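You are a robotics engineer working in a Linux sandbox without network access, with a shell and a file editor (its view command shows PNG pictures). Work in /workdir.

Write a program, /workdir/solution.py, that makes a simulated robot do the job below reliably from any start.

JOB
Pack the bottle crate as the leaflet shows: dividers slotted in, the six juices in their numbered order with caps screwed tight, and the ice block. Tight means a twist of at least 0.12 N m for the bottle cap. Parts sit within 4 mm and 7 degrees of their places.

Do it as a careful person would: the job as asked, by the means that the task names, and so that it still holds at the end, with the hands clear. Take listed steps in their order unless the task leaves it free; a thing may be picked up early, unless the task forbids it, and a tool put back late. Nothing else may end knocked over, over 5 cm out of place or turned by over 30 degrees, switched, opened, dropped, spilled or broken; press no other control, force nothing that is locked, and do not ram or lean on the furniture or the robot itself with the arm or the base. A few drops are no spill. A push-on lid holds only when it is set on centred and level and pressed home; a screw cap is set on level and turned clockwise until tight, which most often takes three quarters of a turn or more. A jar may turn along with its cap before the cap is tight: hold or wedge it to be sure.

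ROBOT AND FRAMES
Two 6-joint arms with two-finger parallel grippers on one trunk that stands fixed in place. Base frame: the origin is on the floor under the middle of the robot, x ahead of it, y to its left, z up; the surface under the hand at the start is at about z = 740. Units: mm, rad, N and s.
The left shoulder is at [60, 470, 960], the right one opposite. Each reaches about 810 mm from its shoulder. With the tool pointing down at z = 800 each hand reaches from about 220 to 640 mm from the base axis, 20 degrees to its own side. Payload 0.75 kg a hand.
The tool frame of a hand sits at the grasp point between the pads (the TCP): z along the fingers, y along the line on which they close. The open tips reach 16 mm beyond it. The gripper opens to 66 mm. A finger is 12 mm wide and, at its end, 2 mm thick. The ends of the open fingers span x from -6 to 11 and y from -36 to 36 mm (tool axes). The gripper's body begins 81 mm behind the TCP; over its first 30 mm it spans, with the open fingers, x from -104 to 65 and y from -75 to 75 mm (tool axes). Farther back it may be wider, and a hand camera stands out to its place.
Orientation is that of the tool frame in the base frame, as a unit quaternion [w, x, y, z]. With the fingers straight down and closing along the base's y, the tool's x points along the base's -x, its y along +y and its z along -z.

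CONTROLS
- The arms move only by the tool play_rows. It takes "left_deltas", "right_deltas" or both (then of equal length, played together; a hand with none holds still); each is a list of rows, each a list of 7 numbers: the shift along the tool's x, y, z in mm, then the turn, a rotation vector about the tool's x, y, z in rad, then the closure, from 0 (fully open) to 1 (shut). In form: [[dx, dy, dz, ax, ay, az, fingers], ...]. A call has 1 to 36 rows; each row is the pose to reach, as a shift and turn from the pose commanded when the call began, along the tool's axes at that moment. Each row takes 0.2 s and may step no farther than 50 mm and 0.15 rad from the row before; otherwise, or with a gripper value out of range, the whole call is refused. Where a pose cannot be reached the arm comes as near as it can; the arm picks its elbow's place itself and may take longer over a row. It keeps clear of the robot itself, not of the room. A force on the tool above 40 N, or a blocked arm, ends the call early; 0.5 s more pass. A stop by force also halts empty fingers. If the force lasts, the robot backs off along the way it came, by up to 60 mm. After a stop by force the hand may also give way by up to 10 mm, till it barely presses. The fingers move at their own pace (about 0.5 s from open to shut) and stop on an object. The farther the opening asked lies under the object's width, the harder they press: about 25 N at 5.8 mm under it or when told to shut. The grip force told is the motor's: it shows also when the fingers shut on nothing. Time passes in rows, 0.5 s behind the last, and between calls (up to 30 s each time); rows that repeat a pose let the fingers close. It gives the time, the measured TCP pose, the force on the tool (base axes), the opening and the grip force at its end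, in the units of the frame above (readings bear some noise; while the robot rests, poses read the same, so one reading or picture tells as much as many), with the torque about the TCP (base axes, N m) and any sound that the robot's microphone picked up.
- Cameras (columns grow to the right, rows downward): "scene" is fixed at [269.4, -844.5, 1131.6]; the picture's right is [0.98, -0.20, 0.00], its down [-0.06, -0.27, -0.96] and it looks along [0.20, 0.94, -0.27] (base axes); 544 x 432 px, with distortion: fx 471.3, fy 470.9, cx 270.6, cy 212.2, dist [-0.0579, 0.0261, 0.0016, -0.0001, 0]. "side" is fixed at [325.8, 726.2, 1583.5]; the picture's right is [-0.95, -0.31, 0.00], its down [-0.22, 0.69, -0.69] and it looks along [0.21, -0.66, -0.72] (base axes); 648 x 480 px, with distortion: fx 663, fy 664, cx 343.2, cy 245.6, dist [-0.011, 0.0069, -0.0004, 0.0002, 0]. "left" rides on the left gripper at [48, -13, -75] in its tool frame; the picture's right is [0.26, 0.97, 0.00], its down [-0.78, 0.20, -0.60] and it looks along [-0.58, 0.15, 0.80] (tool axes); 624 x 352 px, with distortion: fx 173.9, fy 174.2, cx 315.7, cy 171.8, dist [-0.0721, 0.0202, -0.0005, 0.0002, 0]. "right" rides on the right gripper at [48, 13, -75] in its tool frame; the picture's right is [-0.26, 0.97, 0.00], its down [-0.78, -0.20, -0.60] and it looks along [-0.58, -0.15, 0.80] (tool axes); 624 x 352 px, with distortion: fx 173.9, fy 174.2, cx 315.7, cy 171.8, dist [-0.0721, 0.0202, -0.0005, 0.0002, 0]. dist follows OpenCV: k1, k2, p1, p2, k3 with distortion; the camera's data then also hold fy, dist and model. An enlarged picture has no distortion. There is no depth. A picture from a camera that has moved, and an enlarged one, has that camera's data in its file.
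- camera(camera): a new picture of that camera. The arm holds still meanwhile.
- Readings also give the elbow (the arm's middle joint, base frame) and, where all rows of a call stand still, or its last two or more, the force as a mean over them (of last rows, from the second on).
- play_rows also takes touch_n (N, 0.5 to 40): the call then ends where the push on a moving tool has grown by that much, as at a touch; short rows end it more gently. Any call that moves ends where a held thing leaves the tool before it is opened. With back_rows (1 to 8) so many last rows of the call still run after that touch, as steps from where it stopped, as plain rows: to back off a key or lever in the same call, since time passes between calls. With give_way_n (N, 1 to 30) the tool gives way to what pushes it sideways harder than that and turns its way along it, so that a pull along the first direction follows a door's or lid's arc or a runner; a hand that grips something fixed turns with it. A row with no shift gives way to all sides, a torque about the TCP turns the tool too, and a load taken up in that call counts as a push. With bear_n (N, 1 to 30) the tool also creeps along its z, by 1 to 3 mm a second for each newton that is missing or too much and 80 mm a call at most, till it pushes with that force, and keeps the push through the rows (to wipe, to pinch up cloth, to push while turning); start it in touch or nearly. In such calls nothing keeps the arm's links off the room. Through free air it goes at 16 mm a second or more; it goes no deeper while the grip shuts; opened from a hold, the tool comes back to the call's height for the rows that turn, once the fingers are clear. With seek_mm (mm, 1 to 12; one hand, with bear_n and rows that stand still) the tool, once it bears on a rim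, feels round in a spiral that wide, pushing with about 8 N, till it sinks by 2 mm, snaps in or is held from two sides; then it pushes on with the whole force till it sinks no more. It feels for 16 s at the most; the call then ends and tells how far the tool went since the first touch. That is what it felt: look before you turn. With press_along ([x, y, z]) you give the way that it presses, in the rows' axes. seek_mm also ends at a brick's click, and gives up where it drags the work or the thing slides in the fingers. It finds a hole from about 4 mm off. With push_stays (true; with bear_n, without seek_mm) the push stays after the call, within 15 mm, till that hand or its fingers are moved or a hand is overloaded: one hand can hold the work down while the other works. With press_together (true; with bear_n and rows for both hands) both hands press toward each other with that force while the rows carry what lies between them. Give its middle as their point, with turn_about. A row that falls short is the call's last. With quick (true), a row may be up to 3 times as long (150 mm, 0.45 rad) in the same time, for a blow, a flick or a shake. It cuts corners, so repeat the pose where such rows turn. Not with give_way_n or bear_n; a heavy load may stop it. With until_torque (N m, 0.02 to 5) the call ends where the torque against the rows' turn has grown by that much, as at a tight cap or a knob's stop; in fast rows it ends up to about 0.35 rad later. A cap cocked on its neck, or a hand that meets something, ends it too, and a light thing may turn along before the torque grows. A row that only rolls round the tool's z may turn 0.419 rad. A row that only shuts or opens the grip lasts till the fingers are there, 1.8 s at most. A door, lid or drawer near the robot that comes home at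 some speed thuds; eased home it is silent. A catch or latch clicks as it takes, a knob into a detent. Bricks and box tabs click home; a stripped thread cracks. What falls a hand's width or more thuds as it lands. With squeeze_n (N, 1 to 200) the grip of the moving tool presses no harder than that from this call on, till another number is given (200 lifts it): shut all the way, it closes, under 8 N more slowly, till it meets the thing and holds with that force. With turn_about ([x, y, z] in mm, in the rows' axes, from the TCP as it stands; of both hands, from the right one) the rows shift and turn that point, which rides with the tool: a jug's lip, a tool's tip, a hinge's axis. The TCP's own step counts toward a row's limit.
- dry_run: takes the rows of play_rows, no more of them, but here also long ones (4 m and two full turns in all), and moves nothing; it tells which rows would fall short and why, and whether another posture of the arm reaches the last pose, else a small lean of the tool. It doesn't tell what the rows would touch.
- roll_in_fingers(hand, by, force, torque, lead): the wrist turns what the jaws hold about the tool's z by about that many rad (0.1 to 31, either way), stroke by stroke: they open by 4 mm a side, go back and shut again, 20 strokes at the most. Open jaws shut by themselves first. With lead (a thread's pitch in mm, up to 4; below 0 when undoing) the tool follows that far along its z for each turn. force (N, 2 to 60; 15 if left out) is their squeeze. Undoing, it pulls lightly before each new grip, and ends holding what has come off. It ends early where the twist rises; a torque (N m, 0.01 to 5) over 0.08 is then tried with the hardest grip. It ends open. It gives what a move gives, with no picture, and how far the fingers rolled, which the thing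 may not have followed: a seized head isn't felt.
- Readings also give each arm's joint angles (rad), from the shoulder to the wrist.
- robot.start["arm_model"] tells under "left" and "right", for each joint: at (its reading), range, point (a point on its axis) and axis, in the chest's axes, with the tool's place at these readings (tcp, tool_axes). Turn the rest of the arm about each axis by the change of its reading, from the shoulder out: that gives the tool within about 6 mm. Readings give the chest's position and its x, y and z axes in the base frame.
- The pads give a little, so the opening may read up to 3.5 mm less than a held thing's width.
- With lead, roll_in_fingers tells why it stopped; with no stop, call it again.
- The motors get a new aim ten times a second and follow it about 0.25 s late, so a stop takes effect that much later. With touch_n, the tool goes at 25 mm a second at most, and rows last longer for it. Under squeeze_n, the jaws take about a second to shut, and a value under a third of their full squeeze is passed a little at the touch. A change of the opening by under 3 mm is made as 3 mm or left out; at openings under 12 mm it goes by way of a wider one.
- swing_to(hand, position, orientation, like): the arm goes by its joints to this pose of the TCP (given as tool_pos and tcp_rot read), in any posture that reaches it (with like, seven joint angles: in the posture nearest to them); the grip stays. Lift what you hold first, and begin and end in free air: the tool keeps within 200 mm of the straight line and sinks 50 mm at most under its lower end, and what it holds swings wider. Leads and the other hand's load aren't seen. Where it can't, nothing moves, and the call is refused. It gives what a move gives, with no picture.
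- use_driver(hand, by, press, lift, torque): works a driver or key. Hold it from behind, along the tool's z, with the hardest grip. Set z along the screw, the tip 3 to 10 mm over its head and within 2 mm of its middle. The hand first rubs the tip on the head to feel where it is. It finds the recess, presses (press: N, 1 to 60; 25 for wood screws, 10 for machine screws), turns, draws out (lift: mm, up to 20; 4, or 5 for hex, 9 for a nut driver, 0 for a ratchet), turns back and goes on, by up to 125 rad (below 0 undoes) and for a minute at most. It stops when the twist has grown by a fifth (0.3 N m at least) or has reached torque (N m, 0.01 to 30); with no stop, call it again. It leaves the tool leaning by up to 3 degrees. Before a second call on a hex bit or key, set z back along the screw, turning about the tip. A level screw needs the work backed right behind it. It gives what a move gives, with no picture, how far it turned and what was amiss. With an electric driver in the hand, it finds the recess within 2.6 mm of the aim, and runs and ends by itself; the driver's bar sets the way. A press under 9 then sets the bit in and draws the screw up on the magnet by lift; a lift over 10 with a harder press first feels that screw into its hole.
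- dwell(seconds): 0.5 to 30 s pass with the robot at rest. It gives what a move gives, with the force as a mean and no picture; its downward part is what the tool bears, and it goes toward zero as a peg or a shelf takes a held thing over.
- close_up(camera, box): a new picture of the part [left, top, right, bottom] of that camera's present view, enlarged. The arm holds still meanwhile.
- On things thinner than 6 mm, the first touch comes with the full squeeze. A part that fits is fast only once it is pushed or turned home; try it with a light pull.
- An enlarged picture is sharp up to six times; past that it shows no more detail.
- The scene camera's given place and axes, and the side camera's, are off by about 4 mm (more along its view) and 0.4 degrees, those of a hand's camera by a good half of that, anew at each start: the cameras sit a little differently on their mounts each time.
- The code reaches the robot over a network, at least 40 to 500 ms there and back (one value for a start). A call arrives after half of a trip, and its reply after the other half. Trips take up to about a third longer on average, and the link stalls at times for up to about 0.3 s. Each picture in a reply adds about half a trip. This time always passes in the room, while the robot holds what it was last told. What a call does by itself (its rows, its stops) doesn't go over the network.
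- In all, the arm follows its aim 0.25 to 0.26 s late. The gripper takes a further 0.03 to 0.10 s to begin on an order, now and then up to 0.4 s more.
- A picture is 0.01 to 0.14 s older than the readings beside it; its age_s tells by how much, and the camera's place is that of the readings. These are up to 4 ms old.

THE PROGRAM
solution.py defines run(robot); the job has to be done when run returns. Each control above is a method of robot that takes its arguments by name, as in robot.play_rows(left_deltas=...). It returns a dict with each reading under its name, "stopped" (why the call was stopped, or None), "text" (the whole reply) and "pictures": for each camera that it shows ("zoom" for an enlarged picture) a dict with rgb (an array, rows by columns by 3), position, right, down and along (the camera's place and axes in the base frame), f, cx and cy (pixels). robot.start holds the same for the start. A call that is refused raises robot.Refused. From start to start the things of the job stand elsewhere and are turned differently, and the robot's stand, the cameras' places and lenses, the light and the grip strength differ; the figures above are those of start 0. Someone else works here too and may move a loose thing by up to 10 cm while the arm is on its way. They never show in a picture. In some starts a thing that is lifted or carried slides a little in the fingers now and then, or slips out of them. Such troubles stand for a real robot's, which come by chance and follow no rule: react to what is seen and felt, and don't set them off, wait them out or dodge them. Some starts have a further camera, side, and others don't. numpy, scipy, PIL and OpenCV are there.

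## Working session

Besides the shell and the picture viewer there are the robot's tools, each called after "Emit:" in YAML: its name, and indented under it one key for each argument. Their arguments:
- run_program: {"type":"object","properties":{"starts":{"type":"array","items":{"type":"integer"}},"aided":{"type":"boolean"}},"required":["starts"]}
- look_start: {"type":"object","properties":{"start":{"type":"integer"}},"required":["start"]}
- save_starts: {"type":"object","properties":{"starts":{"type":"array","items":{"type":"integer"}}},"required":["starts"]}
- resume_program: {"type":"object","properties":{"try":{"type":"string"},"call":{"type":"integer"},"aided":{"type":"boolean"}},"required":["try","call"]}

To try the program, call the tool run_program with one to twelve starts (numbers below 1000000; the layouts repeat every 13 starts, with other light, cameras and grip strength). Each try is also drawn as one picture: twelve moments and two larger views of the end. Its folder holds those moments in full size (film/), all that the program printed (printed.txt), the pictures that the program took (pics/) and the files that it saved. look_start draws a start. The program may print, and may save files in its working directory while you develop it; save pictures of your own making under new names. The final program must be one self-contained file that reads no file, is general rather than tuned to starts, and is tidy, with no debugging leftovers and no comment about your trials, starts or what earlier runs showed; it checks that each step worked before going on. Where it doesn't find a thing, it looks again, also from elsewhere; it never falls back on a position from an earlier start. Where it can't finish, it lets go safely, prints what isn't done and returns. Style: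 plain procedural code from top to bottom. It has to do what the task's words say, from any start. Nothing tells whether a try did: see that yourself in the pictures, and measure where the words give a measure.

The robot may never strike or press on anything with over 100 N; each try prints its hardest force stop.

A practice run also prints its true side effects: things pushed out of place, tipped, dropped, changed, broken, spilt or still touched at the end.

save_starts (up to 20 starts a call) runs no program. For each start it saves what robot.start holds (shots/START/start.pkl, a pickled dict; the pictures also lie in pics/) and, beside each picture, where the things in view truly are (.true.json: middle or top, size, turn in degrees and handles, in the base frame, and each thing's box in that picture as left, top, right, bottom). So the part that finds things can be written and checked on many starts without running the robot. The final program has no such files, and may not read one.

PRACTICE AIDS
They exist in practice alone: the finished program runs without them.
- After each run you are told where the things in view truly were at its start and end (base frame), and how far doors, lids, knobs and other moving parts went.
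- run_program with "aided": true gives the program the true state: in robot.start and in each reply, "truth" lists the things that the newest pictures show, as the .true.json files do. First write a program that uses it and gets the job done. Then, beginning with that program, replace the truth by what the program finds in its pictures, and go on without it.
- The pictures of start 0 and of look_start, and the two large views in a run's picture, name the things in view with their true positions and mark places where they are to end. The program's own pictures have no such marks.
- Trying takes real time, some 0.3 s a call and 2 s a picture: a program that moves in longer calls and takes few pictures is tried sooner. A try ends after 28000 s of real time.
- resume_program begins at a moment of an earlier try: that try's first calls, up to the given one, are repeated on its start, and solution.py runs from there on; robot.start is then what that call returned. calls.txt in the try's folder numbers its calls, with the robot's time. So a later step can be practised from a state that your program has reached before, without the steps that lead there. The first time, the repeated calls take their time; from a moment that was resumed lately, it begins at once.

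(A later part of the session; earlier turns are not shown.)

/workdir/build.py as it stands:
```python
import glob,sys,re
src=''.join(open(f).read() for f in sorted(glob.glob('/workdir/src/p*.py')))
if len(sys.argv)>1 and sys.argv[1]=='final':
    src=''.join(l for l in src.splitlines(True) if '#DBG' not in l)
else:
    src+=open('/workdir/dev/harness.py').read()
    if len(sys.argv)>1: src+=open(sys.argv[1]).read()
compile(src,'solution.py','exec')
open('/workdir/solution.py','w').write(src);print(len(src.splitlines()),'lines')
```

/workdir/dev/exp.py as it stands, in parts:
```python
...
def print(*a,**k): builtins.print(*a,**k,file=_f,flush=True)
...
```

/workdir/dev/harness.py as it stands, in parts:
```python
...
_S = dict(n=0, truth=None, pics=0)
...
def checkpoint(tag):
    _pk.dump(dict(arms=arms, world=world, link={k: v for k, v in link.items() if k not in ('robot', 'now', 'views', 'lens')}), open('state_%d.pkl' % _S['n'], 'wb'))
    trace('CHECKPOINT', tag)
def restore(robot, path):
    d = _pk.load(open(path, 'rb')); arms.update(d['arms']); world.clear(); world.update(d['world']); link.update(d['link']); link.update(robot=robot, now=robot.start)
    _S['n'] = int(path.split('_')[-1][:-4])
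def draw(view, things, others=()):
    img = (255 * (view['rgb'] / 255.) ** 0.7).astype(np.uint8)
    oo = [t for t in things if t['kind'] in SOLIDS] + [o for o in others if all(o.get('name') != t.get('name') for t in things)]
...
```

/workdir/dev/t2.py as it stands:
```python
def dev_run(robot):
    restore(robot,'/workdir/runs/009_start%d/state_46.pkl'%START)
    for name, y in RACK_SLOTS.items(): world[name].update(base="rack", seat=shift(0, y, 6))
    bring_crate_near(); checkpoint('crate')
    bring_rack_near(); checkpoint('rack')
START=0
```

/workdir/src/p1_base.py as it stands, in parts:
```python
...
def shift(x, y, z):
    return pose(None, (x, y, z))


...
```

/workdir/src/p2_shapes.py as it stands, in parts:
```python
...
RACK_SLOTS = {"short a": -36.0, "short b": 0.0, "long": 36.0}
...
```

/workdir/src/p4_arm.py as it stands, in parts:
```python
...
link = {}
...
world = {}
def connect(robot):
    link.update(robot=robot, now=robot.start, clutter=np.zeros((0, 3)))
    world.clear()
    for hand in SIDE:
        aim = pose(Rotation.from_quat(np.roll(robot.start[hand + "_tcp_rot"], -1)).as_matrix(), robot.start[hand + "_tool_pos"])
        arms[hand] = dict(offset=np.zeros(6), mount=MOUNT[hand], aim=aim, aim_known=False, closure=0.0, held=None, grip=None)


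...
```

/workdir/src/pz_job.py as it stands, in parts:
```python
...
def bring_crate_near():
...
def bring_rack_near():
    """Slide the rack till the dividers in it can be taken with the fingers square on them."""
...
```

```bash
cd /workdir && cat src/pc_hands.py src/pz_job.py; cat runs/010_start0/out.txt; cat truth.py; python3 truth.py | head -80
```

```text
# ---------------------------------------------------------------- picking up and setting down

class Moved(Trouble):
    """A thing is not where it was last seen."""


def approach(hand, name, grip):
    """Bring the open fingers round a thing, by a last look at it."""
    before = world[name]["T"]
    if width(hand) < OPENING - 3:
        set_fingers(hand, OPENING)
    travel(hand, backed(before @ grip["approach"]))
    if not look_at(hand, name):
        raise Moved(name)
    T = world[name]["T"]
    turn = yaw_of(before) if world[name]["kind"] in ("bottle", "cap") else yaw_of(T)
    anchor = apply(grip["approach"], (0, 0, PAD))
    goal = pose(rot_z(turn), apply(T, anchor) - rot_z(turn) @ anchor) @ grip["approach"]
    arms[hand]["closure"] = 1 - grip["opening"] / OPENING
    slide(hand, backed(goal, 0.6 * BACK_OFF), 12)
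    if slide(hand, goal, 12) or norm(tool(hand)[:3, 3] - goal[:3, 3]) > 5:
        raise Trouble(f"the fingers met something at the {name}")
    settle(hand, goal, 1.0, 2)
    trace("at grip", name, (inv(goal) @ tool(hand))[:3, 3], rotvec(inv(goal) @ tool(hand)) / DEG)  #DBG


def take_hold(hand, name, thickness):
    opening = set_fingers(hand, 0)
    trace("shut", name, opening, link["now"][hand + "_grip_force"])  #DBG
    if not max(thickness - 5, 0.4) < opening < thickness + 6:
        raise Moved(name)


def pick(plan):
    hand, name, grip = plan["hand"], plan["name"], plan["grip"]
    approach(hand, name, grip)
    thing = world[name]
    held = inv(thing["T"]) @ tool(hand) @ inv(grip["approach"]) @ grip["T"]
    take_hold(hand, name, THICKNESS[thing["kind"]])
    thing.pop("base", None)
    arms[hand].update(held=name, grip=held @ shift(0, -(held[:3, 3] @ held[:3, 1]), 0))
    carry(hand, raised(tool(hand), 30), 10)


def carry(hand, goal, step):
    stopped = slide(hand, goal, step)
    if stopped:
        raise Trouble(f"the {arms[hand]['held']} was held up: {stopped}")


def tool_for(hand, T):
    return T @ arms[hand]["grip"]


def let_go(hand, spare):
    """Open the fingers and draw the hand back."""
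    name = arms[hand]["held"]
    held_things()
    arms[hand].update(held=None, grip=None)
    set_fingers(hand, width(hand) + spare)
    slide(hand, within_reach(hand, backed(tool(hand), 45)), 15)
    return name


def set_down(hand, goal):
    """Stand what the hand holds on the table."""
    travel(hand, tool_for(hand, raised(goal, 25)))
    measure_held(hand)
    carry(hand, tool_for(hand, raised(goal, 8)), 12)
    carry(hand, tool_for(hand, raised(goal, -2)), 4)
    trace("set down", arms[hand]["held"], held_things()[0]["T"])  #DBG
    name = let_go(hand, 16)
    put_down(name, level(world[name]["T"]))


def reach_to(hand, point):
    return norm((np.asarray(point) - SHOULDER[hand])[:2])


def set_aside(name, users, keep_clear=np.zeros((0, 4))):
    """Move a thing to a free spot where one of these hands can take it from straight above."""
    thing, others = world[name], others_than(name)
    radius = {"cap": 48, "bottle": 50, "ice": 72}[thing["kind"]]
    spots = []
    for spot in table_grid((410, 0), (160, 420), 20):
        reach = min(reach_to(hand, spot) for hand in users)
        if 270 < reach < 565 and spot[0] > PLATFORM[0] + radius + 15:
            spots.append(dict(spot=spot, cost=norm(spot - thing["T"][:3, 3]) / 400 + max(reach - 510, 0) / 100))

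    def examine(option):
        column = np.array([(*option["spot"][:2], TABLE + z, 0) for z in (8, 60)])
        gap = min(gap_to_things(column, others, 200), gap_to_clutter(column) + 60 * (gap_to_clutter(column) >= 60),
                  gap_between_arms(column, keep_clear) if len(keep_clear) else 200)
        return None if gap < radius else max(radius + 25 - gap, 0) / 100

    for option in itertools.islice(best_first(spots, examine), 40):
        plan = plan_move(name, [upright(*option["spot"], yaw_of(thing["T"]) + turn) for turn in np.radians(np.arange(0, 360, 45))], 25)
        if plan:
            pick(plan)
            set_down(plan["hand"], plan["goal"])
            return
    raise Trouble(f"there is no spot for the {name}")


# ---------------------------------------------------------------- sliding the crate and the rack

def swept(name, goal):
    """Balls that cover a thing, and what it holds, on its way to the goal."""
    start = world[name]["T"]
    balls = np.vstack([moved_balls(inv(start) @ thing["T"], THING_BALLS[thing["kind"]][::2])
                       for thing in world.values() if name in (thing["name"], thing.get("base"))])
    n = int(max(norm(goal[:3, 3] - start[:3, 3]) / 25, angle_between(start, goal) / 0.2)) + 1
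    return np.vstack([moved_balls(between(start, goal, (i + 1) / n), balls) for i in range(n)])


def obstacles(name, balls, gap):
    """The things that the balls come too near; None if one of them can't be set aside."""
    near = [thing for thing in others_than(name) if thing.get("base") != name and gap_to_things(balls, [thing], gap) < gap]
    return None if any(thing["kind"] not in ("cap", "bottle", "ice") for thing in near) else [thing["name"] for thing in near]


def tilted(grip, angle):
    """A grip tipped over the edge that it pinches."""
    along = cross(grip[:3, 1], np.array([0, 0, 1.0]))
    return nudge(grip, np.r_[0, 0, 0, angle * along], apply(grip, (0, 0, PAD)))


def plan_slide(name, handle, goal):
    """How to slide a thing to the goal by a grip on the handle, which is the thing itself or stands in it."""
    start, options, body = world[name]["T"], [], swept(name, goal)
    kind, offset = world[handle]["kind"], inv(start) @ world[handle]["T"]
    tilts = np.radians([0, -6, 6] + ([-12, 12, -18, 18, -24, 24] if name == "rack" else []))
    for hand in SIDE:
        for grip in GRIPS[kind]:
            ends = [next((a for a in tilts if strain(hand, (T @ tilted(grip["T"], a), backed(T @ tilted(grip["T"], a)))) is not None), None)
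                    for T in (start @ offset, goal @ offset)]
            if None not in ends:
                poses = [between(start, goal, f) @ offset @ tilted(grip["T"], ends[0] + f * (ends[1] - ends[0])) for f in np.linspace(0, 1, 9)]
                effort = strain(hand, poses)
                if effort is not None and np.abs(np.diff([inverse(hand, T) for T in poses], axis=0)).max() < 1:
                    lever = norm(apply(offset @ grip["T"], (0, 0, PAD))[:2] - world[handle]["T"][2, :2])
                    options.append(dict(hand=hand, name=name, handle=handle, goal=goal, poses=poses, cost=grip["cost"] + effort + lever / 200 + 5 * np.abs(ends).sum(),
                                        grip=dict(grip, approach=tilted(grip["T"], ends[0]), opening=grip["opening"] + 20 * abs(ends[0]))))

    def examine(option):
        hand, fingers = option["hand"], finger_balls(option["grip"]["opening"])
        own = [thing for thing in world.values() if name in (thing["name"], thing.get("base"))]
        gap, cost = room_at(hand, option["poses"][0], option["grip"]["opening"], own)
        balls = np.vstack([arm_balls(hand, inverse(hand, T), fingers) for T in option["poses"] + [backed(option["poses"][i], 50) for i in (0, -1)]])
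        near = obstacles(name, np.vstack([balls, body]), 9)
        option.update(obstacles=near, balls=np.vstack([balls, body]))
        return None if gap < 2 or near is None or gap_to_room(balls) < 8 else cost + 1.5 * len(near)

    return next(best_first(options, examine), None)


def slide_thing(plan):
    hand, name, handle = plan["hand"], plan["name"], plan["handle"]
    trace("slide", name, handle, hand, plan["goal"], "lean", lean_of(plan["poses"][0]) / DEG, lean_of(plan["poses"][-1]) / DEG)  #DBG
    make_room(hand, [inverse(hand, T) for T in plan["poses"]])
    approach(hand, handle, plan["grip"])
    take_hold(hand, handle, THICKNESS[world[handle]["kind"]])
    error = shift(*(tool(hand)[:3, 3] - plan["poses"][0][:3, 3]))
    poses = [tool(hand)] + [within_reach(hand, error @ T) for T in plan["poses"][1:]]
    path = joint_path(hand, joints(hand), [(A, B, yaw_of(B @ inv(A))) for A, B in zip(poses, poses[1:])], 12.0)
    stopped = follow(hand, path) if path else "out of reach"
    trace("slid", stopped, (inv(poses[-1]) @ tool(hand))[:3, 3], width(hand))  #DBG
    set_fingers(hand, plan["grip"]["opening"])
    slide(hand, within_reach(hand, backed(tool(hand))), 15)
    put_down(name, plan["goal"])
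    set_fingers(hand, OPENING)
    if not look_at(hand, name):
        raise Moved(name)


# ---------------------------------------------------------------- the steps of the job

UPRIGHT_REACH = 568.0


def seat_places(crate, kind):
    if kind in SEATS:
        return [apply(crate, seat[:3, 3]) for seat in SEATS[kind]]
    return [apply(crate, (x, y, 0)) for x, y in CELLS.values()]


def nearest_hand(point):
    return min(SIDE, key=lambda hand: reach_to(hand, point))


def awkwardness(crate, slack=0.0):
    """How hard a crate in this pose is to pack; None if the hands can't do it."""
    divider_hand = nearest_hand(world["rack"]["T"][:3, 3])
    cells, ice = seat_places(crate, "bottle"), seat_places(crate, "ice")
    if (corners(dict(kind="crate", T=crate))[:, 0].min() < PLATFORM[0] + 35 - slack
            or any(reach_to(nearest_hand(p), p) > UPRIGHT_REACH - 10 + slack for p in cells + ice)
            or any(reach_to(divider_hand, p) > UPRIGHT_REACH + slack for p in seat_places(crate, "long") + seat_places(crate, "short"))):
        return None
    cost = sum(np.clip((reach_to(nearest_hand(world[name]["T"][:3, 3]), p) - 560) / 120, 0, 1.2) ** 2 for name, p in zip(BOTTLES, cells))
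    able = {hand: sum(reach_to(hand, p) < UPRIGHT_REACH - 10 for p in cells) for hand in SIDE}
    return cost + sum(max(sum(nearest_hand(world[name]["T"][:3, 3]) == hand for name in CAPS) - able[hand], 0) for hand in SIDE)


def users_of(name, crate):
    """The hands that can put this thing into a crate in that pose."""
    places = seat_places(crate, world[name]["kind"])
    if name in BOTTLES:
        return [hand for hand in SIDE if reach_to(hand, places[BOTTLES.index(name)]) < 640]
    return [min(SIDE, key=lambda hand: sum(reach_to(hand, p) for p in places))]


def clear_and_slide(name, handle, options):
    """Slide a thing to the best of the goals, after setting aside what is in the way."""

    def examine(option):
        near = obstacles(name, swept(name, option["goal"]), 12)
        return None if near is None or gap_to_clutter(swept(name, option["goal"])[-50:]) < 10 else 1.5 * len(near)

    for option in itertools.islice(best_first(options, examine), 15):
        goal = option["goal"]
        plan = plan_slide(name, handle, goal)
        while plan and plan["obstacles"]:
            first = min(plan["obstacles"], key=lambda other: -HEIGHT[world[other]["kind"]])
            set_aside(first, users_of(first, goal if name == "crate" else world["crate"]["T"]), plan["balls"])
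            plan = plan_slide(name, handle, goal)
        if plan:
            return slide_thing(plan)
    raise Trouble(f"the {name} can't be brought within reach")


def bring_crate_near():
    start = level(world["crate"]["T"])
    options = []
    for x, y, _ in table_grid((380, 0), (100, 200), 20):
        for turn in np.radians([0, -15, 15, -30, 30, -45, 45, -60, 60]):
            goal = upright(x, y, TABLE, yaw_of(start) + turn)
            cost = awkwardness(goal)
            if cost is not None:
                options.append(dict(goal=goal, cost=cost + abs(turn) + norm(goal[:3, 3] - start[:3, 3]) / 200))
    clear_and_slide("crate", "crate", options)


def seats_for(name, seat):
    turns = {"bottle": 4, "cap": 12}.get(world[name]["kind"], 2)
    return [seat @ upright(0, 0, 0, 2 * PI * k / turns) for k in range(turns)]


def bring_rack_near():
    """Slide the rack till the dividers in it can be taken with the fingers square on them."""
    start, hand = level(world["rack"]["T"]), nearest_hand(world["rack"]["T"][:3, 3])
    inside = [thing for thing in world.values() if thing.get("base") == "rack"]
    options = []
    for x, y, _ in table_grid(start[:2, 3], (180, 180), 12):
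        for turn in np.radians([0, -12, 12, -24, 24]):
            goal = upright(x, y, TABLE, yaw_of(start) + turn)
            far = goal @ max(inside, key=lambda thing: reach_to(hand, thing["T"][:3, 3]))["seat"]
            if 520 < reach_to(hand, far[:3, 3]) < 670:
                leans = [lean for lean in LEANS[:3] for heading in (0, PI)
                         if reach_to(hand, wrist_of(far @ pinch((0, 0, 48), heading, lean))) < REACH - 22]
                if leans:
                    options.append(dict(goal=goal, cost=norm(goal[:3, 3] - start[:3, 3]) / 60 + abs(turn) + 2 * leans[0]))
    clear_and_slide("rack", min(inside, key=lambda thing: reach_to(hand, thing["T"][:3, 3]))["name"], options)


def line_up(hand, base, seat, height, within):
    """Hold the thing so high over its seat, by what both cameras see."""
    for _ in range(4):
        if not measure_held(hand, base):
            raise Trouble(f"the {arms[hand]['held']} was not seen in the fingers")
        held = held_things()[0]
        goal = world[base]["T"] @ raised(seat, height)
        if held["kind"] == "cap":
            goal = goal @ upright(0, 0, 0, yaw_of(inv(goal) @ held["T"]))
        foot = corners(held)[::2] - corners(dict(held, T=goal))[::2]
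        trace("line up", held["name"], (inv(goal) @ held["T"])[:3, 3], rotvec(inv(goal) @ held["T"]) / DEG)  #DBG
        if np.abs(foot[:, :2]).max() < within and np.abs(foot[:, 2]).max() < 3 and angle_between(goal, held["T"]) < within * 1.5 * DEG:
            break
        carry(hand, tool_for(hand, goal), 8)
        settle(hand, tool_for(hand, goal), 0.5, 2)
    return inv(world[base]["T"]) @ raised(goal, -height)


def lower(hand, base, seat, height, step):
    """Lower the held thing to this height over its seat; tells how far it stays above that."""
    goal = tool_for(hand, world[base]["T"] @ raised(seat, height))
    carry(hand, goal, step)
    trace("lowered", height, tool(hand)[:3, 3] - goal[:3, 3], rotvec(tool(hand) @ inv(goal)) / DEG, link["now"][hand + "_contact_force"])  #DBG
    return tool(hand)[2, 3] - goal[2, 3]


def run(robot):
    connect(robot)
    look_round()
#46 t107 c4 plan cap 1 right lean 0.00 cost 0.03 drop 0.00 <370.0 -240.0 740.0 y0.1 t0.0>
#47 t114 c4 EXC Traceback (most recent call last):
  File "solution.py", line 1808, in run
    dev_run(robot)
    ~~~~~~~^^^^^^^
  File "solution.py", line 1816, in dev_run
    bring_crate_near(); checkpoint('crate')
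    ~~~~~~~~~~~~~~~~^^
  File "solution.py", line 1693, in bring_crate_near
    clear_and_slide("crate", "crate", options)
    ~~~~~~~~~~~~~~~^^^^^^^^^^^^^^^^^^^^^^^^^^^
  File "solution.py", line 1677, in clear_and_slide
    set_aside(first, users_of(first, goal if name == "crate" else world["crate"]["T"]), plan["balls"])
    ~~~~~~~~~^^^^^^^^^^^^^^^^^^^^^^^^^^^^^^^^^^^^^^^^^^^^^^^^^^^^^^^^^^^^^^^^^^^^^^^^^^^^^^^^^^^^^^^^^
  File "solution.py", line 1552, in set_aside
    pick(plan)
    ~~~~^^^^^^
  File "solution.py", line 1489, in pick
    approach(hand, name, grip)
    ~~~~~~~~^^^^^^^^^^^^^^^^^^
  File "solution.py", line 1466, in approach
    if not look_at(hand, name):
           ~~~~~~~^^^^^^^^^^^^
  File "solution.py", line 1251, in look_at
    found = refind(fixed_view(hand, corners(world[name]), 18), name)
                   ~~~~~~~~~~^^^^^^^^^^^^^^^^^^^^^^^^^^^^^^^^
  File "solution.py", line 1221, in fixed_view
    view = dict(zoom_on(hand, points, margin), slack=FIXED)
                ~~~~~~~^^^^^^^^^^^^^^^^^^^^^^
  File "solution.py", line 667, in zoom_on
    lens = link["robot"].start["pictures"][hand]
           ~~~~~~~~~~~~~~~~~~~~~~~~~~~~~~~^^^^^^
KeyError: 'right'

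#47 t114 c4 END
import json,glob
def truth(n):
    T={}
    for f in sorted(glob.glob(f'/workdir/shots/{n}/pics/*.true.json')):
        for t in json.load(open(f))['things']:
            T[(t['name'],tuple(t['centre']))]=t
    return list(T.values())
if __name__=='__main__':
  for n in range(14):
    T=truth(n)
    print('---',n)
    by={}
    for t in T: by.setdefault(t['name'],[]).append(t)
    for k,v in by.items():
        print(' ',k,v[0]['size'],v[0]['foot_top_z'],' '.join('(%d,%d%s)'%(t['centre'][0],t['centre'][1],'' if 'cap' in k or 'juice' in k else ',%d'%t['yaw']) for t in v))
--- 0
  bottle crate [212.0, 124.0, 66.0] [740.0, 806.0] (534,115,-81)
  long divider [163.0, 4.0, 58.0] [746.0, 804.0] (673,-109,-97)
  short divider [107.0, 4.0, 58.0] [746.0, 804.0] (601,-100,-97) (637,-104,-97)
  ice block [100.0, 22.0, 88.0] [740.0, 828.0] (375,202,69)
  juice bottle [48.0, 48.0, 128.0] [740.0, 868.0] (460,304) (659,149) (662,376) (623,304) (303,249) (552,287)
  bottle cap [33.0, 33.0, 16.0] [740.0, 756.0] (452,-168) (372,-19) (361,62) (678,-262) (536,-217)
--- 1
  bottle crate [212.0, 124.0, 66.0] [740.0, 806.0] (387,-65,174)
  long divider [163.0, 4.0, 58.0] [746.0, 804.0] (654,-289,-98)
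  short divider [107.0, 4.0, 58.0] [746.0, 804.0] (583,-279,-98) (618,-284,-98)
  ice block [100.0, 22.0, 88.0] [740.0, 828.0] (581,-64,-1)
  juice bottle [48.0, 48.0, 128.0] [740.0, 868.0] (609,224) (645,-149) (418,129) (639,42) (592,143) (331,217)
  bottle cap [33.0, 33.0, 16.0] [740.0, 756.0] (522,-211) (458,-228) (516,-295) (539,22) (277,-227)
--- 2
  bottle crate [212.0, 124.0, 66.0] [740.0, 806.0] (536,-14,-95)
  long divider [163.0, 4.0, 58.0] [746.0, 804.0] (697,-311,-85)
  short divider [107.0, 4.0, 58.0] [746.0, 804.0] (626,-318,-85) (662,-314,-85)
  ice block [100.0, 22.0, 88.0] [740.0, 828.0] (643,-13,93)
  juice bottle [48.0, 48.0, 128.0] [740.0, 868.0] (398,60) (452,237) (272,223) (670,170) (550,174) (667,91)
  bottle cap [33.0, 33.0, 16.0] [740.0, 756.0] (507,-185) (339,-266) (423,-181) (315,-148) (362,-77)
--- 3
  bottle crate [212.0, 124.0, 66.0] [740.0, 806.0] (539,-22,-89)
  long divider [163.0, 4.0, 58.0] [746.0, 804.0] (663,-258,-99)
  short divider [107.0, 4.0, 58.0] [746.0, 804.0] (592,-247,-99) (628,-253,-99)
  ice block [100.0, 22.0, 88.0] [740.0, 828.0] (644,-52,-93)
  juice bottle [48.0, 48.0, 128.0] [740.0, 868.0] (680,184) (376,173) (583,214) (472,156) (400,64) (385,281)
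  bottle cap [33.0, 33.0, 16.0] [740.0, 756.0] (273,-57) (410,-287) (370,-225) (320,21) (431,-54)
--- 4
  bottle crate [212.0, 124.0, 66.0] [740.0, 806.0] (571,6,-173)
  long divider [163.0, 4.0, 58.0] [746.0, 804.0] (679,-211,-78)
  short divider [107.0, 4.0, 58.0] [746.0, 804.0] (609,-227,-78) (644,-219,-78)
  ice block [100.0, 22.0, 88.0] [740.0, 828.0] (506,-176,104)
  juice bottle [48.0, 48.0, 128.0] [740.0, 868.0] (588,250) (319,339) (314,214) (608,326) (689,284) (466,273)
  bottle cap [33.0, 33.0, 16.0] [740.0, 756.0] (678,142) (341,-198) (387,-73) (410,169) (499,157)
--- 5
  bottle crate [212.0, 124.0, 66.0] [740.0, 806.0] (522,42,-92)
  long divider [163.0, 4.0, 58.0] [746.0, 804.0] (661,-187,-89)
  short divider [107.0, 4.0, 58.0] [746.0, 804.0] (589,-188,-89) (625,-187,-89)
  ice block [100.0, 22.0, 88.0] [740.0, 828.0] (672,-39,173)
  juice bottle [48.0, 48.0, 128.0] [740.0, 868.0] (720,348) (569,281) (367,150) (475,275) (401,50) (375,235)
  bottle cap [33.0, 33.0, 16.0] [740.0, 756.0] (515,-135) (528,-197) (330,19) (249,-192) (464,-258)
--- 6
  bottle crate [212.0, 124.0, 66.0] [740.0, 806.0] (514,-11,-97)
  long divider [163.0, 4.0, 58.0] [746.0, 804.0] (617,-205,-84)
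  short divider [107.0, 4.0, 58.0] [746.0, 804.0] (545,-212,-84) (581,-209,-84)
  ice block [100.0, 22.0, 88.0] [740.0, 828.0] (690,-344,-163)
  juice bottle [48.0, 48.0, 128.0] [740.0, 868.0] (550,184) (335,71) (335,151) (447,189) (614,271) (633,181)
  bottle cap [33.0, 33.0, 16.0] [740.0, 756.0] (408,-103) (352,-30) (325,-213) (640,74) (461,-304)
--- 7
  bottle crate [212.0, 124.0, 66.0] [740.0, 806.0] (530,160,-90)
  long divider [163.0, 4.0, 58.0] [746.0, 804.0] (649,-65,-64)
  short divider [107.0, 4.0, 58.0] [746.0, 804.0] (584,-97,-64) (617,-81,-64)
  ice block [100.0, 22.0, 88.0] [740.0, 828.0] (675,262,79)
  juice bottle [48.0, 48.0, 128.0] [740.0, 868.0] (536,340) (532,437) (349,129) (330,439) (639,106) (353,261)
  bottle cap [33.0, 33.0, 16.0] [740.0, 756.0] (466,14) (370,-206) (655,-231) (421,171) (372,62)
--- 8
  bottle crate [212.0, 124.0, 66.0] [740.0, 806.0] (517,-5,-95)
  long divider [163.0, 4.0, 58.0] [746.0, 804.0] (602,-311,-73)
  short divider [107.0, 4.0, 58.0] [746.0, 804.0] (533,-333,-73) (568,-322,-73)
  ice block [100.0, 22.0, 88.0] [740.0, 828.0] (510,-173,-16)
  juice bottle [48.0, 48.0, 128.0] [740.0, 868.0] (478,196) (341,181) (347,81) (607,187) (391,261) (682,242)
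  bottle cap [33.0, 33.0, 16.0] [740.0, 756.0] (278,-189) (432,-279) (439,-357) (626,39) (636,-114)
--- 9
  bottle crate [212.0, 124.0, 66.0] [740.0, 806.0] (516,124,-84)
  long divider [163.0, 4.0, 58.0] [746.0, 804.0] (662,-64,-85)
  short divider [107.0, 4.0, 58.0] [746.0, 804.0] (590,-71,-85) (626,-68,-85)
  ice block [100.0, 22.0, 88.0] [740.0, 828.0] (655,164,-77)
  juice bottle [48.0, 48.0, 128.0] [740.0, 868.0] (539,344) (635,352) (716,426) (608,439) (441,314) (271,260)
  bottle cap [33.0, 33.0, 16.0] [740.0, 756.0] (342,178) (237,-40) (319,60) (514,-162) (386,90)
--- 10
  bottle crate [212.0, 124.0, 66.0] [740.0, 806.0] (573,170,178)
  long divider [163.0, 4.0, 58.0] [746.0, 804.0] (594,-175,-105)
  short divider [107.0, 4.0, 58.0] [746.0, 804.0] (524,-157,-105) (559,-166,-105)
  ice block [100.0, 22.0, 88.0] [740.0, 828.0] (775,401,27)
  juice bottle [48.0, 48.0, 128.0] [740.0, 868.0] (391,215) (413,89) (468,8) (357,342) (540,349) (673,306)
  bottle cap [33.0, 33.0, 16.0] [740.0, 756.0] (295,125) (623,-55) (378,-62) (358,152) (386,29)
--- 11
  bottle crate [212.0, 124.0, 66.0] [740.0, 806.0] (492,-92,91)
  long divider [163.0, 4.0, 58.0] [746.0, 804.0] (645,-322,-98)
```

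View /workdir/start0/pics/000_side.png

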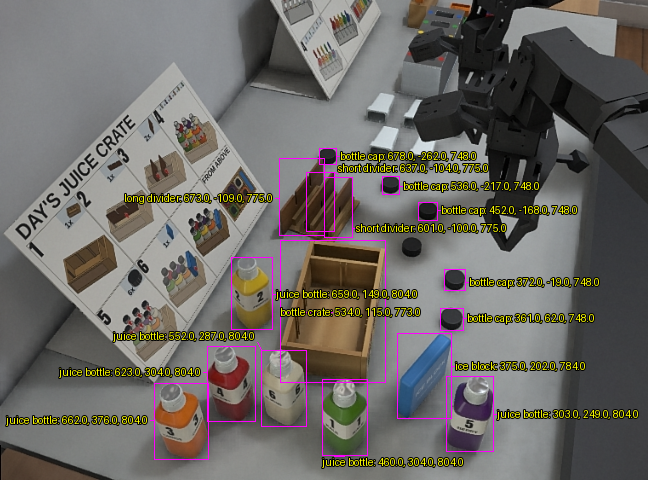

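```bash
cd /workdir && python3 - <<'E'
import re
p='src/p4_arm.py';s=open(p).read()
s=s.replace('''    link.update(robot=robot, now=robot.start, clutter=np.zeros((0, 3)))
''','''    link.update(robot=robot, now=robot.start, lenses=robot.start["pictures"], clutter=np.zeros((0, 3)))
''')
s=s.replace('lens = link["robot"].start["pictures"][hand]','lens = link["lenses"][hand]')
open(p,'w').write(s)
p='dev/harness.py';s=open(p).read()
s=s.replace("'views', 'lens')","'views', 'lenses')")
s=s.replace("    _S['n'] = int(path.split('_')[-1][:-4])\n","    _S['n'] = int(path.split('_')[-1][:-4])\n    link['lenses'] = _pk.load(open('/workdir/shots/%d/start.pkl' % (int(path.split('_start')[1].split('/')[0]) % 20), 'rb'))['pictures']\n")
open(p,'w').write(s)
E
cat dev/lib.py; python3 build.py dev/t2.py; python3 - <<'E'
import pickle
for n in range(20):
    p=pickle.load(open(f'/workdir/shots/{n}/start.pkl','rb'))['pictures']
    print(n,[(h,round(p[h]['f'],1),round(p[h]['cx'],1),round(p[h]['cy'],1),p[h]['dist'][:2]) for h in ('left','right')])
E
```

```text
import glob,pickle,sys,json,time
sys.path.append('/workdir')
from mont import mont
for f in sorted(glob.glob('/workdir/src/p*.py')): exec(compile(open(f).read(),f,'exec'))
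truth_error=trace=show=keep=checkpoint=lambda *a:None
np.set_printoptions(precision=2,suppress=True,linewidth=170)
def oldview(l):
    p=l['pic'];U,_,V=np.linalg.svd(np.array([p['right'],p['down'],p['along']],float).T);T=pose(U@V,p['position'])
    v=dict(rgb=p['rgb'],f=p['f'],c=np.array([p['cx'],p['cy']]),T=T,told=T,hand=l['cam'],hands=[],slack=FIXED)
    if l['cam'] in SIDE:
        h=l['cam'];M=MOUNT0[h];v['q']=inverse(h,T@inv(M),700);v['width']=l['r'][h+'_width'];v['hands']=[(inv(M),finger_blocks(v['width']))]
    return v
MOUNT0={'left':pose(rot([-0.5436,-0.4197,1.2653]),[47.46,-12.39,-74.52]),'right':pose(rot([-0.4477,-0.5841,1.7595]),[47.29,12.31,-75.47])}
def draw(view,things,others=(),s=1,gamma=1):
    img=view['rgb'] if gamma==1 else (255*(view['rgb']/255.)**gamma).astype(np.uint8)
    img=cv2.resize(img,None,fx=s,fy=s,interpolation=cv2.INTER_CUBIC) if s!=1 else img.copy()
    oo=[t for t in things if t['kind'] in SOLIDS]+[o for o in others if all(o.get('name')!=t.get('name') for t in things)]
    for t in things:
        e=seen_edges(view,t,oo)
        if len(e):
            u=project_edges(view,t['T'],e)[2]
            for x,y in ((u+.5)*s-.5).round().astype(int): img[y,x]=(0,255,0) if t['kind']!='bottle' else (0,255,255)
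    return img
from truth import truth
KIND={'bottle crate':'crate','long divider':'long','short divider':'short','ice block':'ice','juice bottle':'bottle','bottle cap':'cap'}
def true_things(n):
    return [dict(name='t%d'%i,kind=KIND[t['name']],T=upright(t['centre'][0],t['centre'][1],t['foot_top_z'][0],t['yaw']*DEG),slack=STANDING) for i,t in enumerate(truth(n%13))]

def load_survey(n):
    L=pickle.load(open(f'/workdir/runs/008_start{n}/log.pkl','rb'))
    for h in SIDE: arms[h]=dict(offset=np.zeros(6),mount=MOUNT[h],held=None)
    V=[]
    for l in L:
        if l['cam'] in SIDE:
            v=oldview(l);v['read']=inverse(v['hand'],v['T']@inv(MOUNT[v['hand']]),np.inf);v['slack']=CALIBRATED
            if l['tag']=='survey': V.append(v)
            elif v['width']>60:
                globals()['zoom']=lambda h,b:v
                assert measure_mount(v['hand'])
    for v in V: refresh(v);v['hands']=[(inv(arms[v['hand']]['mount']),finger_blocks(66))]
    return V
STARTS=(7,8,9,10,11,12,14,15,16,17,18,19)
1819 lines
0 [('left', 173.9, 315.7, 171.8, array([-0.0721,  0.0202])), ('right', 173.9, 315.7, 171.8, array([-0.0721,  0.0202]))]
1 [('left', 173.9, 315.7, 171.8, array([-0.0721,  0.0202])), ('right', 173.9, 315.7, 171.8, array([-0.0721,  0.0202]))]
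2 [('left', 173.9, 315.7, 171.8, array([-0.0721,  0.0202])), ('right', 173.9, 315.7, 171.8, array([-0.0721,  0.0202]))]
3 [('left', 173.9, 315.7, 171.8, array([-0.0721,  0.0202])), ('right', 173.9, 315.7, 171.8, array([-0.0721,  0.0202]))]
4 [('left', 173.9, 315.7, 171.8, array([-0.0721,  0.0202])), ('right', 173.9, 315.7, 171.8, array([-0.0721,  0.0202]))]
5 [('left', 173.9, 315.7, 171.8, array([-0.0721,  0.0202])), ('right', 173.9, 315.7, 171.8, array([-0.0721,  0.0202]))]
6 [('left', 173.9, 315.7, 171.8, array([-0.0721,  0.0202])), ('right', 173.9, 315.7, 171.8, array([-0.0721,  0.0202]))]
7 [('left', 173.9, 315.7, 171.8, array([-0.0721,  0.0202])), ('right', 173.9, 315.7, 171.8, array([-0.0721,  0.0202]))]
8 [('left', 173.9, 315.7, 171.8, array([-0.0721,  0.0202])), ('right', 173.9, 315.7, 171.8, array([-0.0721,  0.0202]))]
9 [('left', 173.9, 315.7, 171.8, array([-0.0721,  0.0202])), ('right', 173.9, 315.7, 171.8, array([-0.0721,  0.0202]))]
10 [('left', 173.9, 315.7, 171.8, array([-0.0721,  0.0202])), ('right', 173.9, 315.7, 171.8, array([-0.0721,  0.0202]))]
11 [('left', 173.9, 315.7, 171.8, array([-0.0721,  0.0202])), ('right', 173.9, 315.7, 171.8, array([-0.0721,  0.0202]))]
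12 [('left', 173.9, 315.7, 171.8, array([-0.0721,  0.0202])), ('right', 173.9, 315.7, 171.8, array([-0.0721,  0.0202]))]
13 [('left', 173.9, 315.7, 171.8, array([-0.0721,  0.0202])), ('right', 173.9, 315.7, 171.8, array([-0.0721,  0.0202]))]
14 [('left', 173.9, 315.7, 171.8, array([-0.0721,  0.0202])), ('right', 173.9, 315.7, 171.8, array([-0.0721,  0.0202]))]
15 [('left', 173.9, 315.7, 171.8, array([-0.0721,  0.0202])), ('right', 173.9, 315.7, 171.8, array([-0.0721,  0.0202]))]
16 [('left', 173.9, 315.7, 171.8, array([-0.0721,  0.0202])), ('right', 173.9, 315.7, 171.8, array([-0.0721,  0.0202]))]
17 [('left', 173.9, 315.7, 171.8, array([-0.0721,  0.0202])), ('right', 173.9, 315.7, 171.8, array([-0.0721,  0.0202]))]
18 [('left', 173.9, 315.7, 171.8, array([-0.0721,  0.0202])), ('right', 173.9, 315.7, 171.8, array([-0.0721,  0.0202]))]
19 [('left', 173.9, 315.7, 171.8, array([-0.0721,  0.0202])), ('right', 173.9, 315.7, 171.8, array([-0.0721,  0.0202]))]
```

```bash
cd /workdir && cat > dev/t2.py <<'E'
START=int(_os.getcwd().split('_start')[1])
def dev_run(robot):
    restore(robot,'/workdir/runs/009_start%d/state_%d.pkl'%(START,44 if START==2 else 46))
    for name, y in RACK_SLOTS.items(): world[name].update(base="rack", seat=shift(0, y, 6))
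    world["rack"]["home"] = world["rack"]["T"]
    bring_crate_near(); checkpoint('crate')
    bring_rack_near(); checkpoint('rack')
E
python3 build.py dev/t2.py
```

```text
1820 lines
```

Emit:
resume_program:
  try: "009_start0"
  call: 46
  aided: true

```text
start 0: the program ran to its end; ended at 214 s after 67 calls; force stops 0; side effects: none; picture: runs/011_start0/film.png
truly, at the start (base frame, mm): bottle crate middle [534.0, 115.0, 773.0], turned -81.0 degrees; long divider middle [673.0, -109.0, 775.0], turned -97.0 degrees; short divider middle [601.0, -100.0, 775.0], turned -97.0 degrees; short divider middle [637.0, -104.0, 775.0], turned -97.0 degrees; ice block middle [375.0, 202.0, 784.0], turned 69.0 degrees; juice bottle middle [460.0, 304.0, 804.0], turned -113.0 degrees; juice bottle middle [659.0, 149.0, 804.0], turned -120.0 degrees; juice bottle middle [662.0, 376.0, 804.0], turned 92.0 degrees; juice bottle middle [623.0, 304.0, 804.0], turned -6.0 degrees; juice bottle middle [303.0, 249.0, 804.0], turned -87.0 degrees; juice bottle middle [552.0, 287.0, 804.0], turned -13.0 degrees; bottle cap middle [452.0, -168.0, 748.0], turned -1.0 degrees; bottle cap middle [372.0, -19.0, 748.0], turned 37.0 degrees; bottle cap middle [361.0, 62.0, 748.0], turned 12.0 degrees; bottle cap middle [678.0, -262.0, 748.0], turned -79.0 degrees; bottle cap middle [536.0, -217.0, 748.0], turned 158.0 degrees
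truly, at the end (base frame, mm): bottle crate middle [320.0, -58.0, 773.0], turned -80.0 degrees; long divider middle [633.0, -139.0, 775.0], turned -118.0 degrees; short divider middle [559.0, -122.0, 775.0], turned -119.0 degrees; short divider middle [601.0, -122.0, 775.0], turned -118.0 degrees; ice block middle [375.0, 202.0, 784.0], turned 69.0 degrees; juice bottle middle [460.0, 304.0, 804.0], turned -113.0 degrees; juice bottle middle [659.0, 149.0, 804.0], turned -120.0 degrees; juice bottle middle [662.0, 376.0, 804.0], turned 92.0 degrees; juice bottle middle [623.0, 304.0, 804.0], turned -6.0 degrees; juice bottle middle [303.0, 249.0, 804.0], turned -87.0 degrees; juice bottle middle [552.0, 287.0, 804.0], turned -13.0 degrees; bottle cap middle [452.0, -168.0, 748.0], turned -1.0 degrees; bottle cap middle [371.0, -240.0, 748.0], turned 31.0 degrees; bottle cap middle [252.0, -240.0, 748.0], turned 103.0 degrees; bottle cap middle [678.0, -262.0, 748.0], turned -79.0 degrees; bottle cap middle [536.0, -217.0, 748.0], turned 158.0 degrees
```

```bash
cd /workdir && cat runs/011_start0/out.txt; ls runs/011_start0; cat runs/011_start0/printed.txt
```

```text
#46 t107 c4 plan cap 1 right lean 0.00 cost 0.03 drop 0.00 <370.0 -240.0 740.0 y0.1 t0.0>
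#48 t114 c4 refind cap 1 <372.1 -18.1 741.7 y4.6 t0.7> 0.94 108 moved [0.  0.4 1.7] TRUE [372.0, -19.0, 748.0] y37.0 t0 err [0.  0.9 1.7] -32.4
#52 t119 c4 at grip cap 1 [-1.2  0.1 -1. ] [-0.1 -0.4 -0.1]
#53 t120 c4 shut cap 1 32.00 25.50
#56 t124 c4 held cap 1 0.91 86 [0.1 0.1 0.2] [0.5 0.4 8.6] [] 1 in hand [-0.4  0.1 -0.2] [ 0.3 -0.6 -2.1] TRUE [372.0, -242.0, 772.0] y34.0 t1 err [-0.8  1.2  0.8] -31.3
#58 t127 c4 set down cap 1 <370.4 -238.9 741.5 y0.1 t0.3>
#60 t130 c6 plan cap 3 right lean 12.00 cost 0.59 drop 0.00 <250.0 -240.0 740.0 y90.1 t0.0>
#63 t136 c6 refind cap 3 <360.9 64.1 740.8 y0.3 t0.9> 0.94 113 moved [0.8 0.9 0.9] TRUE [361.0, 62.0, 748.0] y12.0 t0 err [-0.   2.2  0.8] -11.7
#67 t140 c6 at grip cap 3 [-1.6  0.3 -1.8] [-0.1 -0.4 -0. ]
#68 t142 c6 shut cap 3 31.80 25.20
#71 t148 c6 held cap 3 0.89 90 [0.1 0.1 0.2] [0.5 0.4 8.6] [] 1 in hand [-0.4 -0.3 -1.6] [-0.1  2.3  1.5] TRUE [253.0, -241.0, 772.0] y102.0 t1 err [-0.6 -0.2  1.5] -12.9
#73 t151 c7 set down cap 3 <252.0 -238.8 741.7 y89.8 t0.8>
#75 t153 c8 plan cap 5 right lean 0.00 cost 0.03 drop 0.00 <450.0 -280.0 740.0 y0.0 t0.0>
#78 t161 c8 refind cap 5 <457.7 -68.3 741.9 y2.9 t0.6> 0.94 107 moved [0.2 1.5 2. ] TRUE [452.0, -168.0, 748.0] y-1.0 t0 err [ 5.6 99.6  1.9] 3.9
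#81 t165 c8 at grip cap 5 [-0.6 -0.4 -0.4] [ 0.1 -0.2  0.1]
#82 t166 c8 shut cap 5 32.00 25.30
#85 t171 c8 held cap 5 0.93 86 [0.1 0.1 0.2] [0.5 0.4 8.6] [] 1 in hand [-0.3  0.   0.2] [ 0.5 -0.5  0.3] TRUE [371.0, -240.0, 748.0] y31.0 t0 err [ 79.3 -41.1  25.8] -31.5
#87 t174 c8 set down cap 5 <450.8 -279.4 742.0 y0.1 t0.6>
#89 t176 c9 slide crate crate left <320.0 -60.0 740.0 y-81.2 t0.0> lean 0.00 0.00
#91 t180 c9 refind crate <534.7 117.0 741.3 y-81.3 t0.5> 0.97 431 moved [0.7 0.3 1.3] TRUE [534.0, 115.0, 773.0] y-81.0 t0 err [0.5 2.  1.3] -0.3
#94 t184 c9 at grip crate [-0.1 -0.5 -0.8] [-0.  -0.  -0.1]
#95 t186 c9 shut crate 7.60 25.40
#96 t191 c9 slid None [1.4 0.9 0.7] 7.60
#100 t195 c9 refind crate <321.4 -57.0 740.1 y-80.3 t0.2> 0.99 431 moved [1.4 3.  0.1] TRUE [320.0, -58.0, 773.0] y-80.0 t0 err [1.3 0.9 0.1] -0.3
#100 t195 c9 CHECKPOINT crate
#100 t195 c10 slide rack short a right <590.3 -138.6 740.0 y-120.5 t0.0> lean 24.00 24.02
#103 t201 c10 refind short a <601.5 -97.7 745.8 y-96.5 t0.2> 0.91 137 moved [-1.9  1.   0.2] TRUE [601.0, -100.0, 775.0] y-97.0 t0 err [ 0.6  2.4 -0.2] 0.5
#107 t206 c10 at grip short a [ 0.5 -1.2 -1.3] [0.3 0.2 0. ]
#108 t207 c10 shut short a 3.00 24.50
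#109 t209 c10 slid None [ 0.3 -0.8  0.5] 2.80
#113 t213 c10 refind rack <597.5 -128.3 737.5 y-117.8 t0.7> 0.70 241 moved [ 7.2 10.3 -2.5] 
#113 t213 c10 CHECKPOINT rack
#113 t213 c10 END
calls.txt
film
film.png
k_56_held.pkl
k_71_held.pkl
k_85_held.pkl
o001_48_refindcap1.jpg
o002_56_heldcap1.jpg
o003_63_refindcap3.jpg
o004_71_heldcap3.jpg
o005_78_refindcap5.jpg
o006_85_heldcap5.jpg
o007_91_refindcrate.jpg
o008_100_refindcrate.jpg
o009_103_refindshorta.jpg
o010_113_refindrack.jpg
out.txt
pics
printed.txt
solution.py
state_100.pkl
state_113.pkl
```

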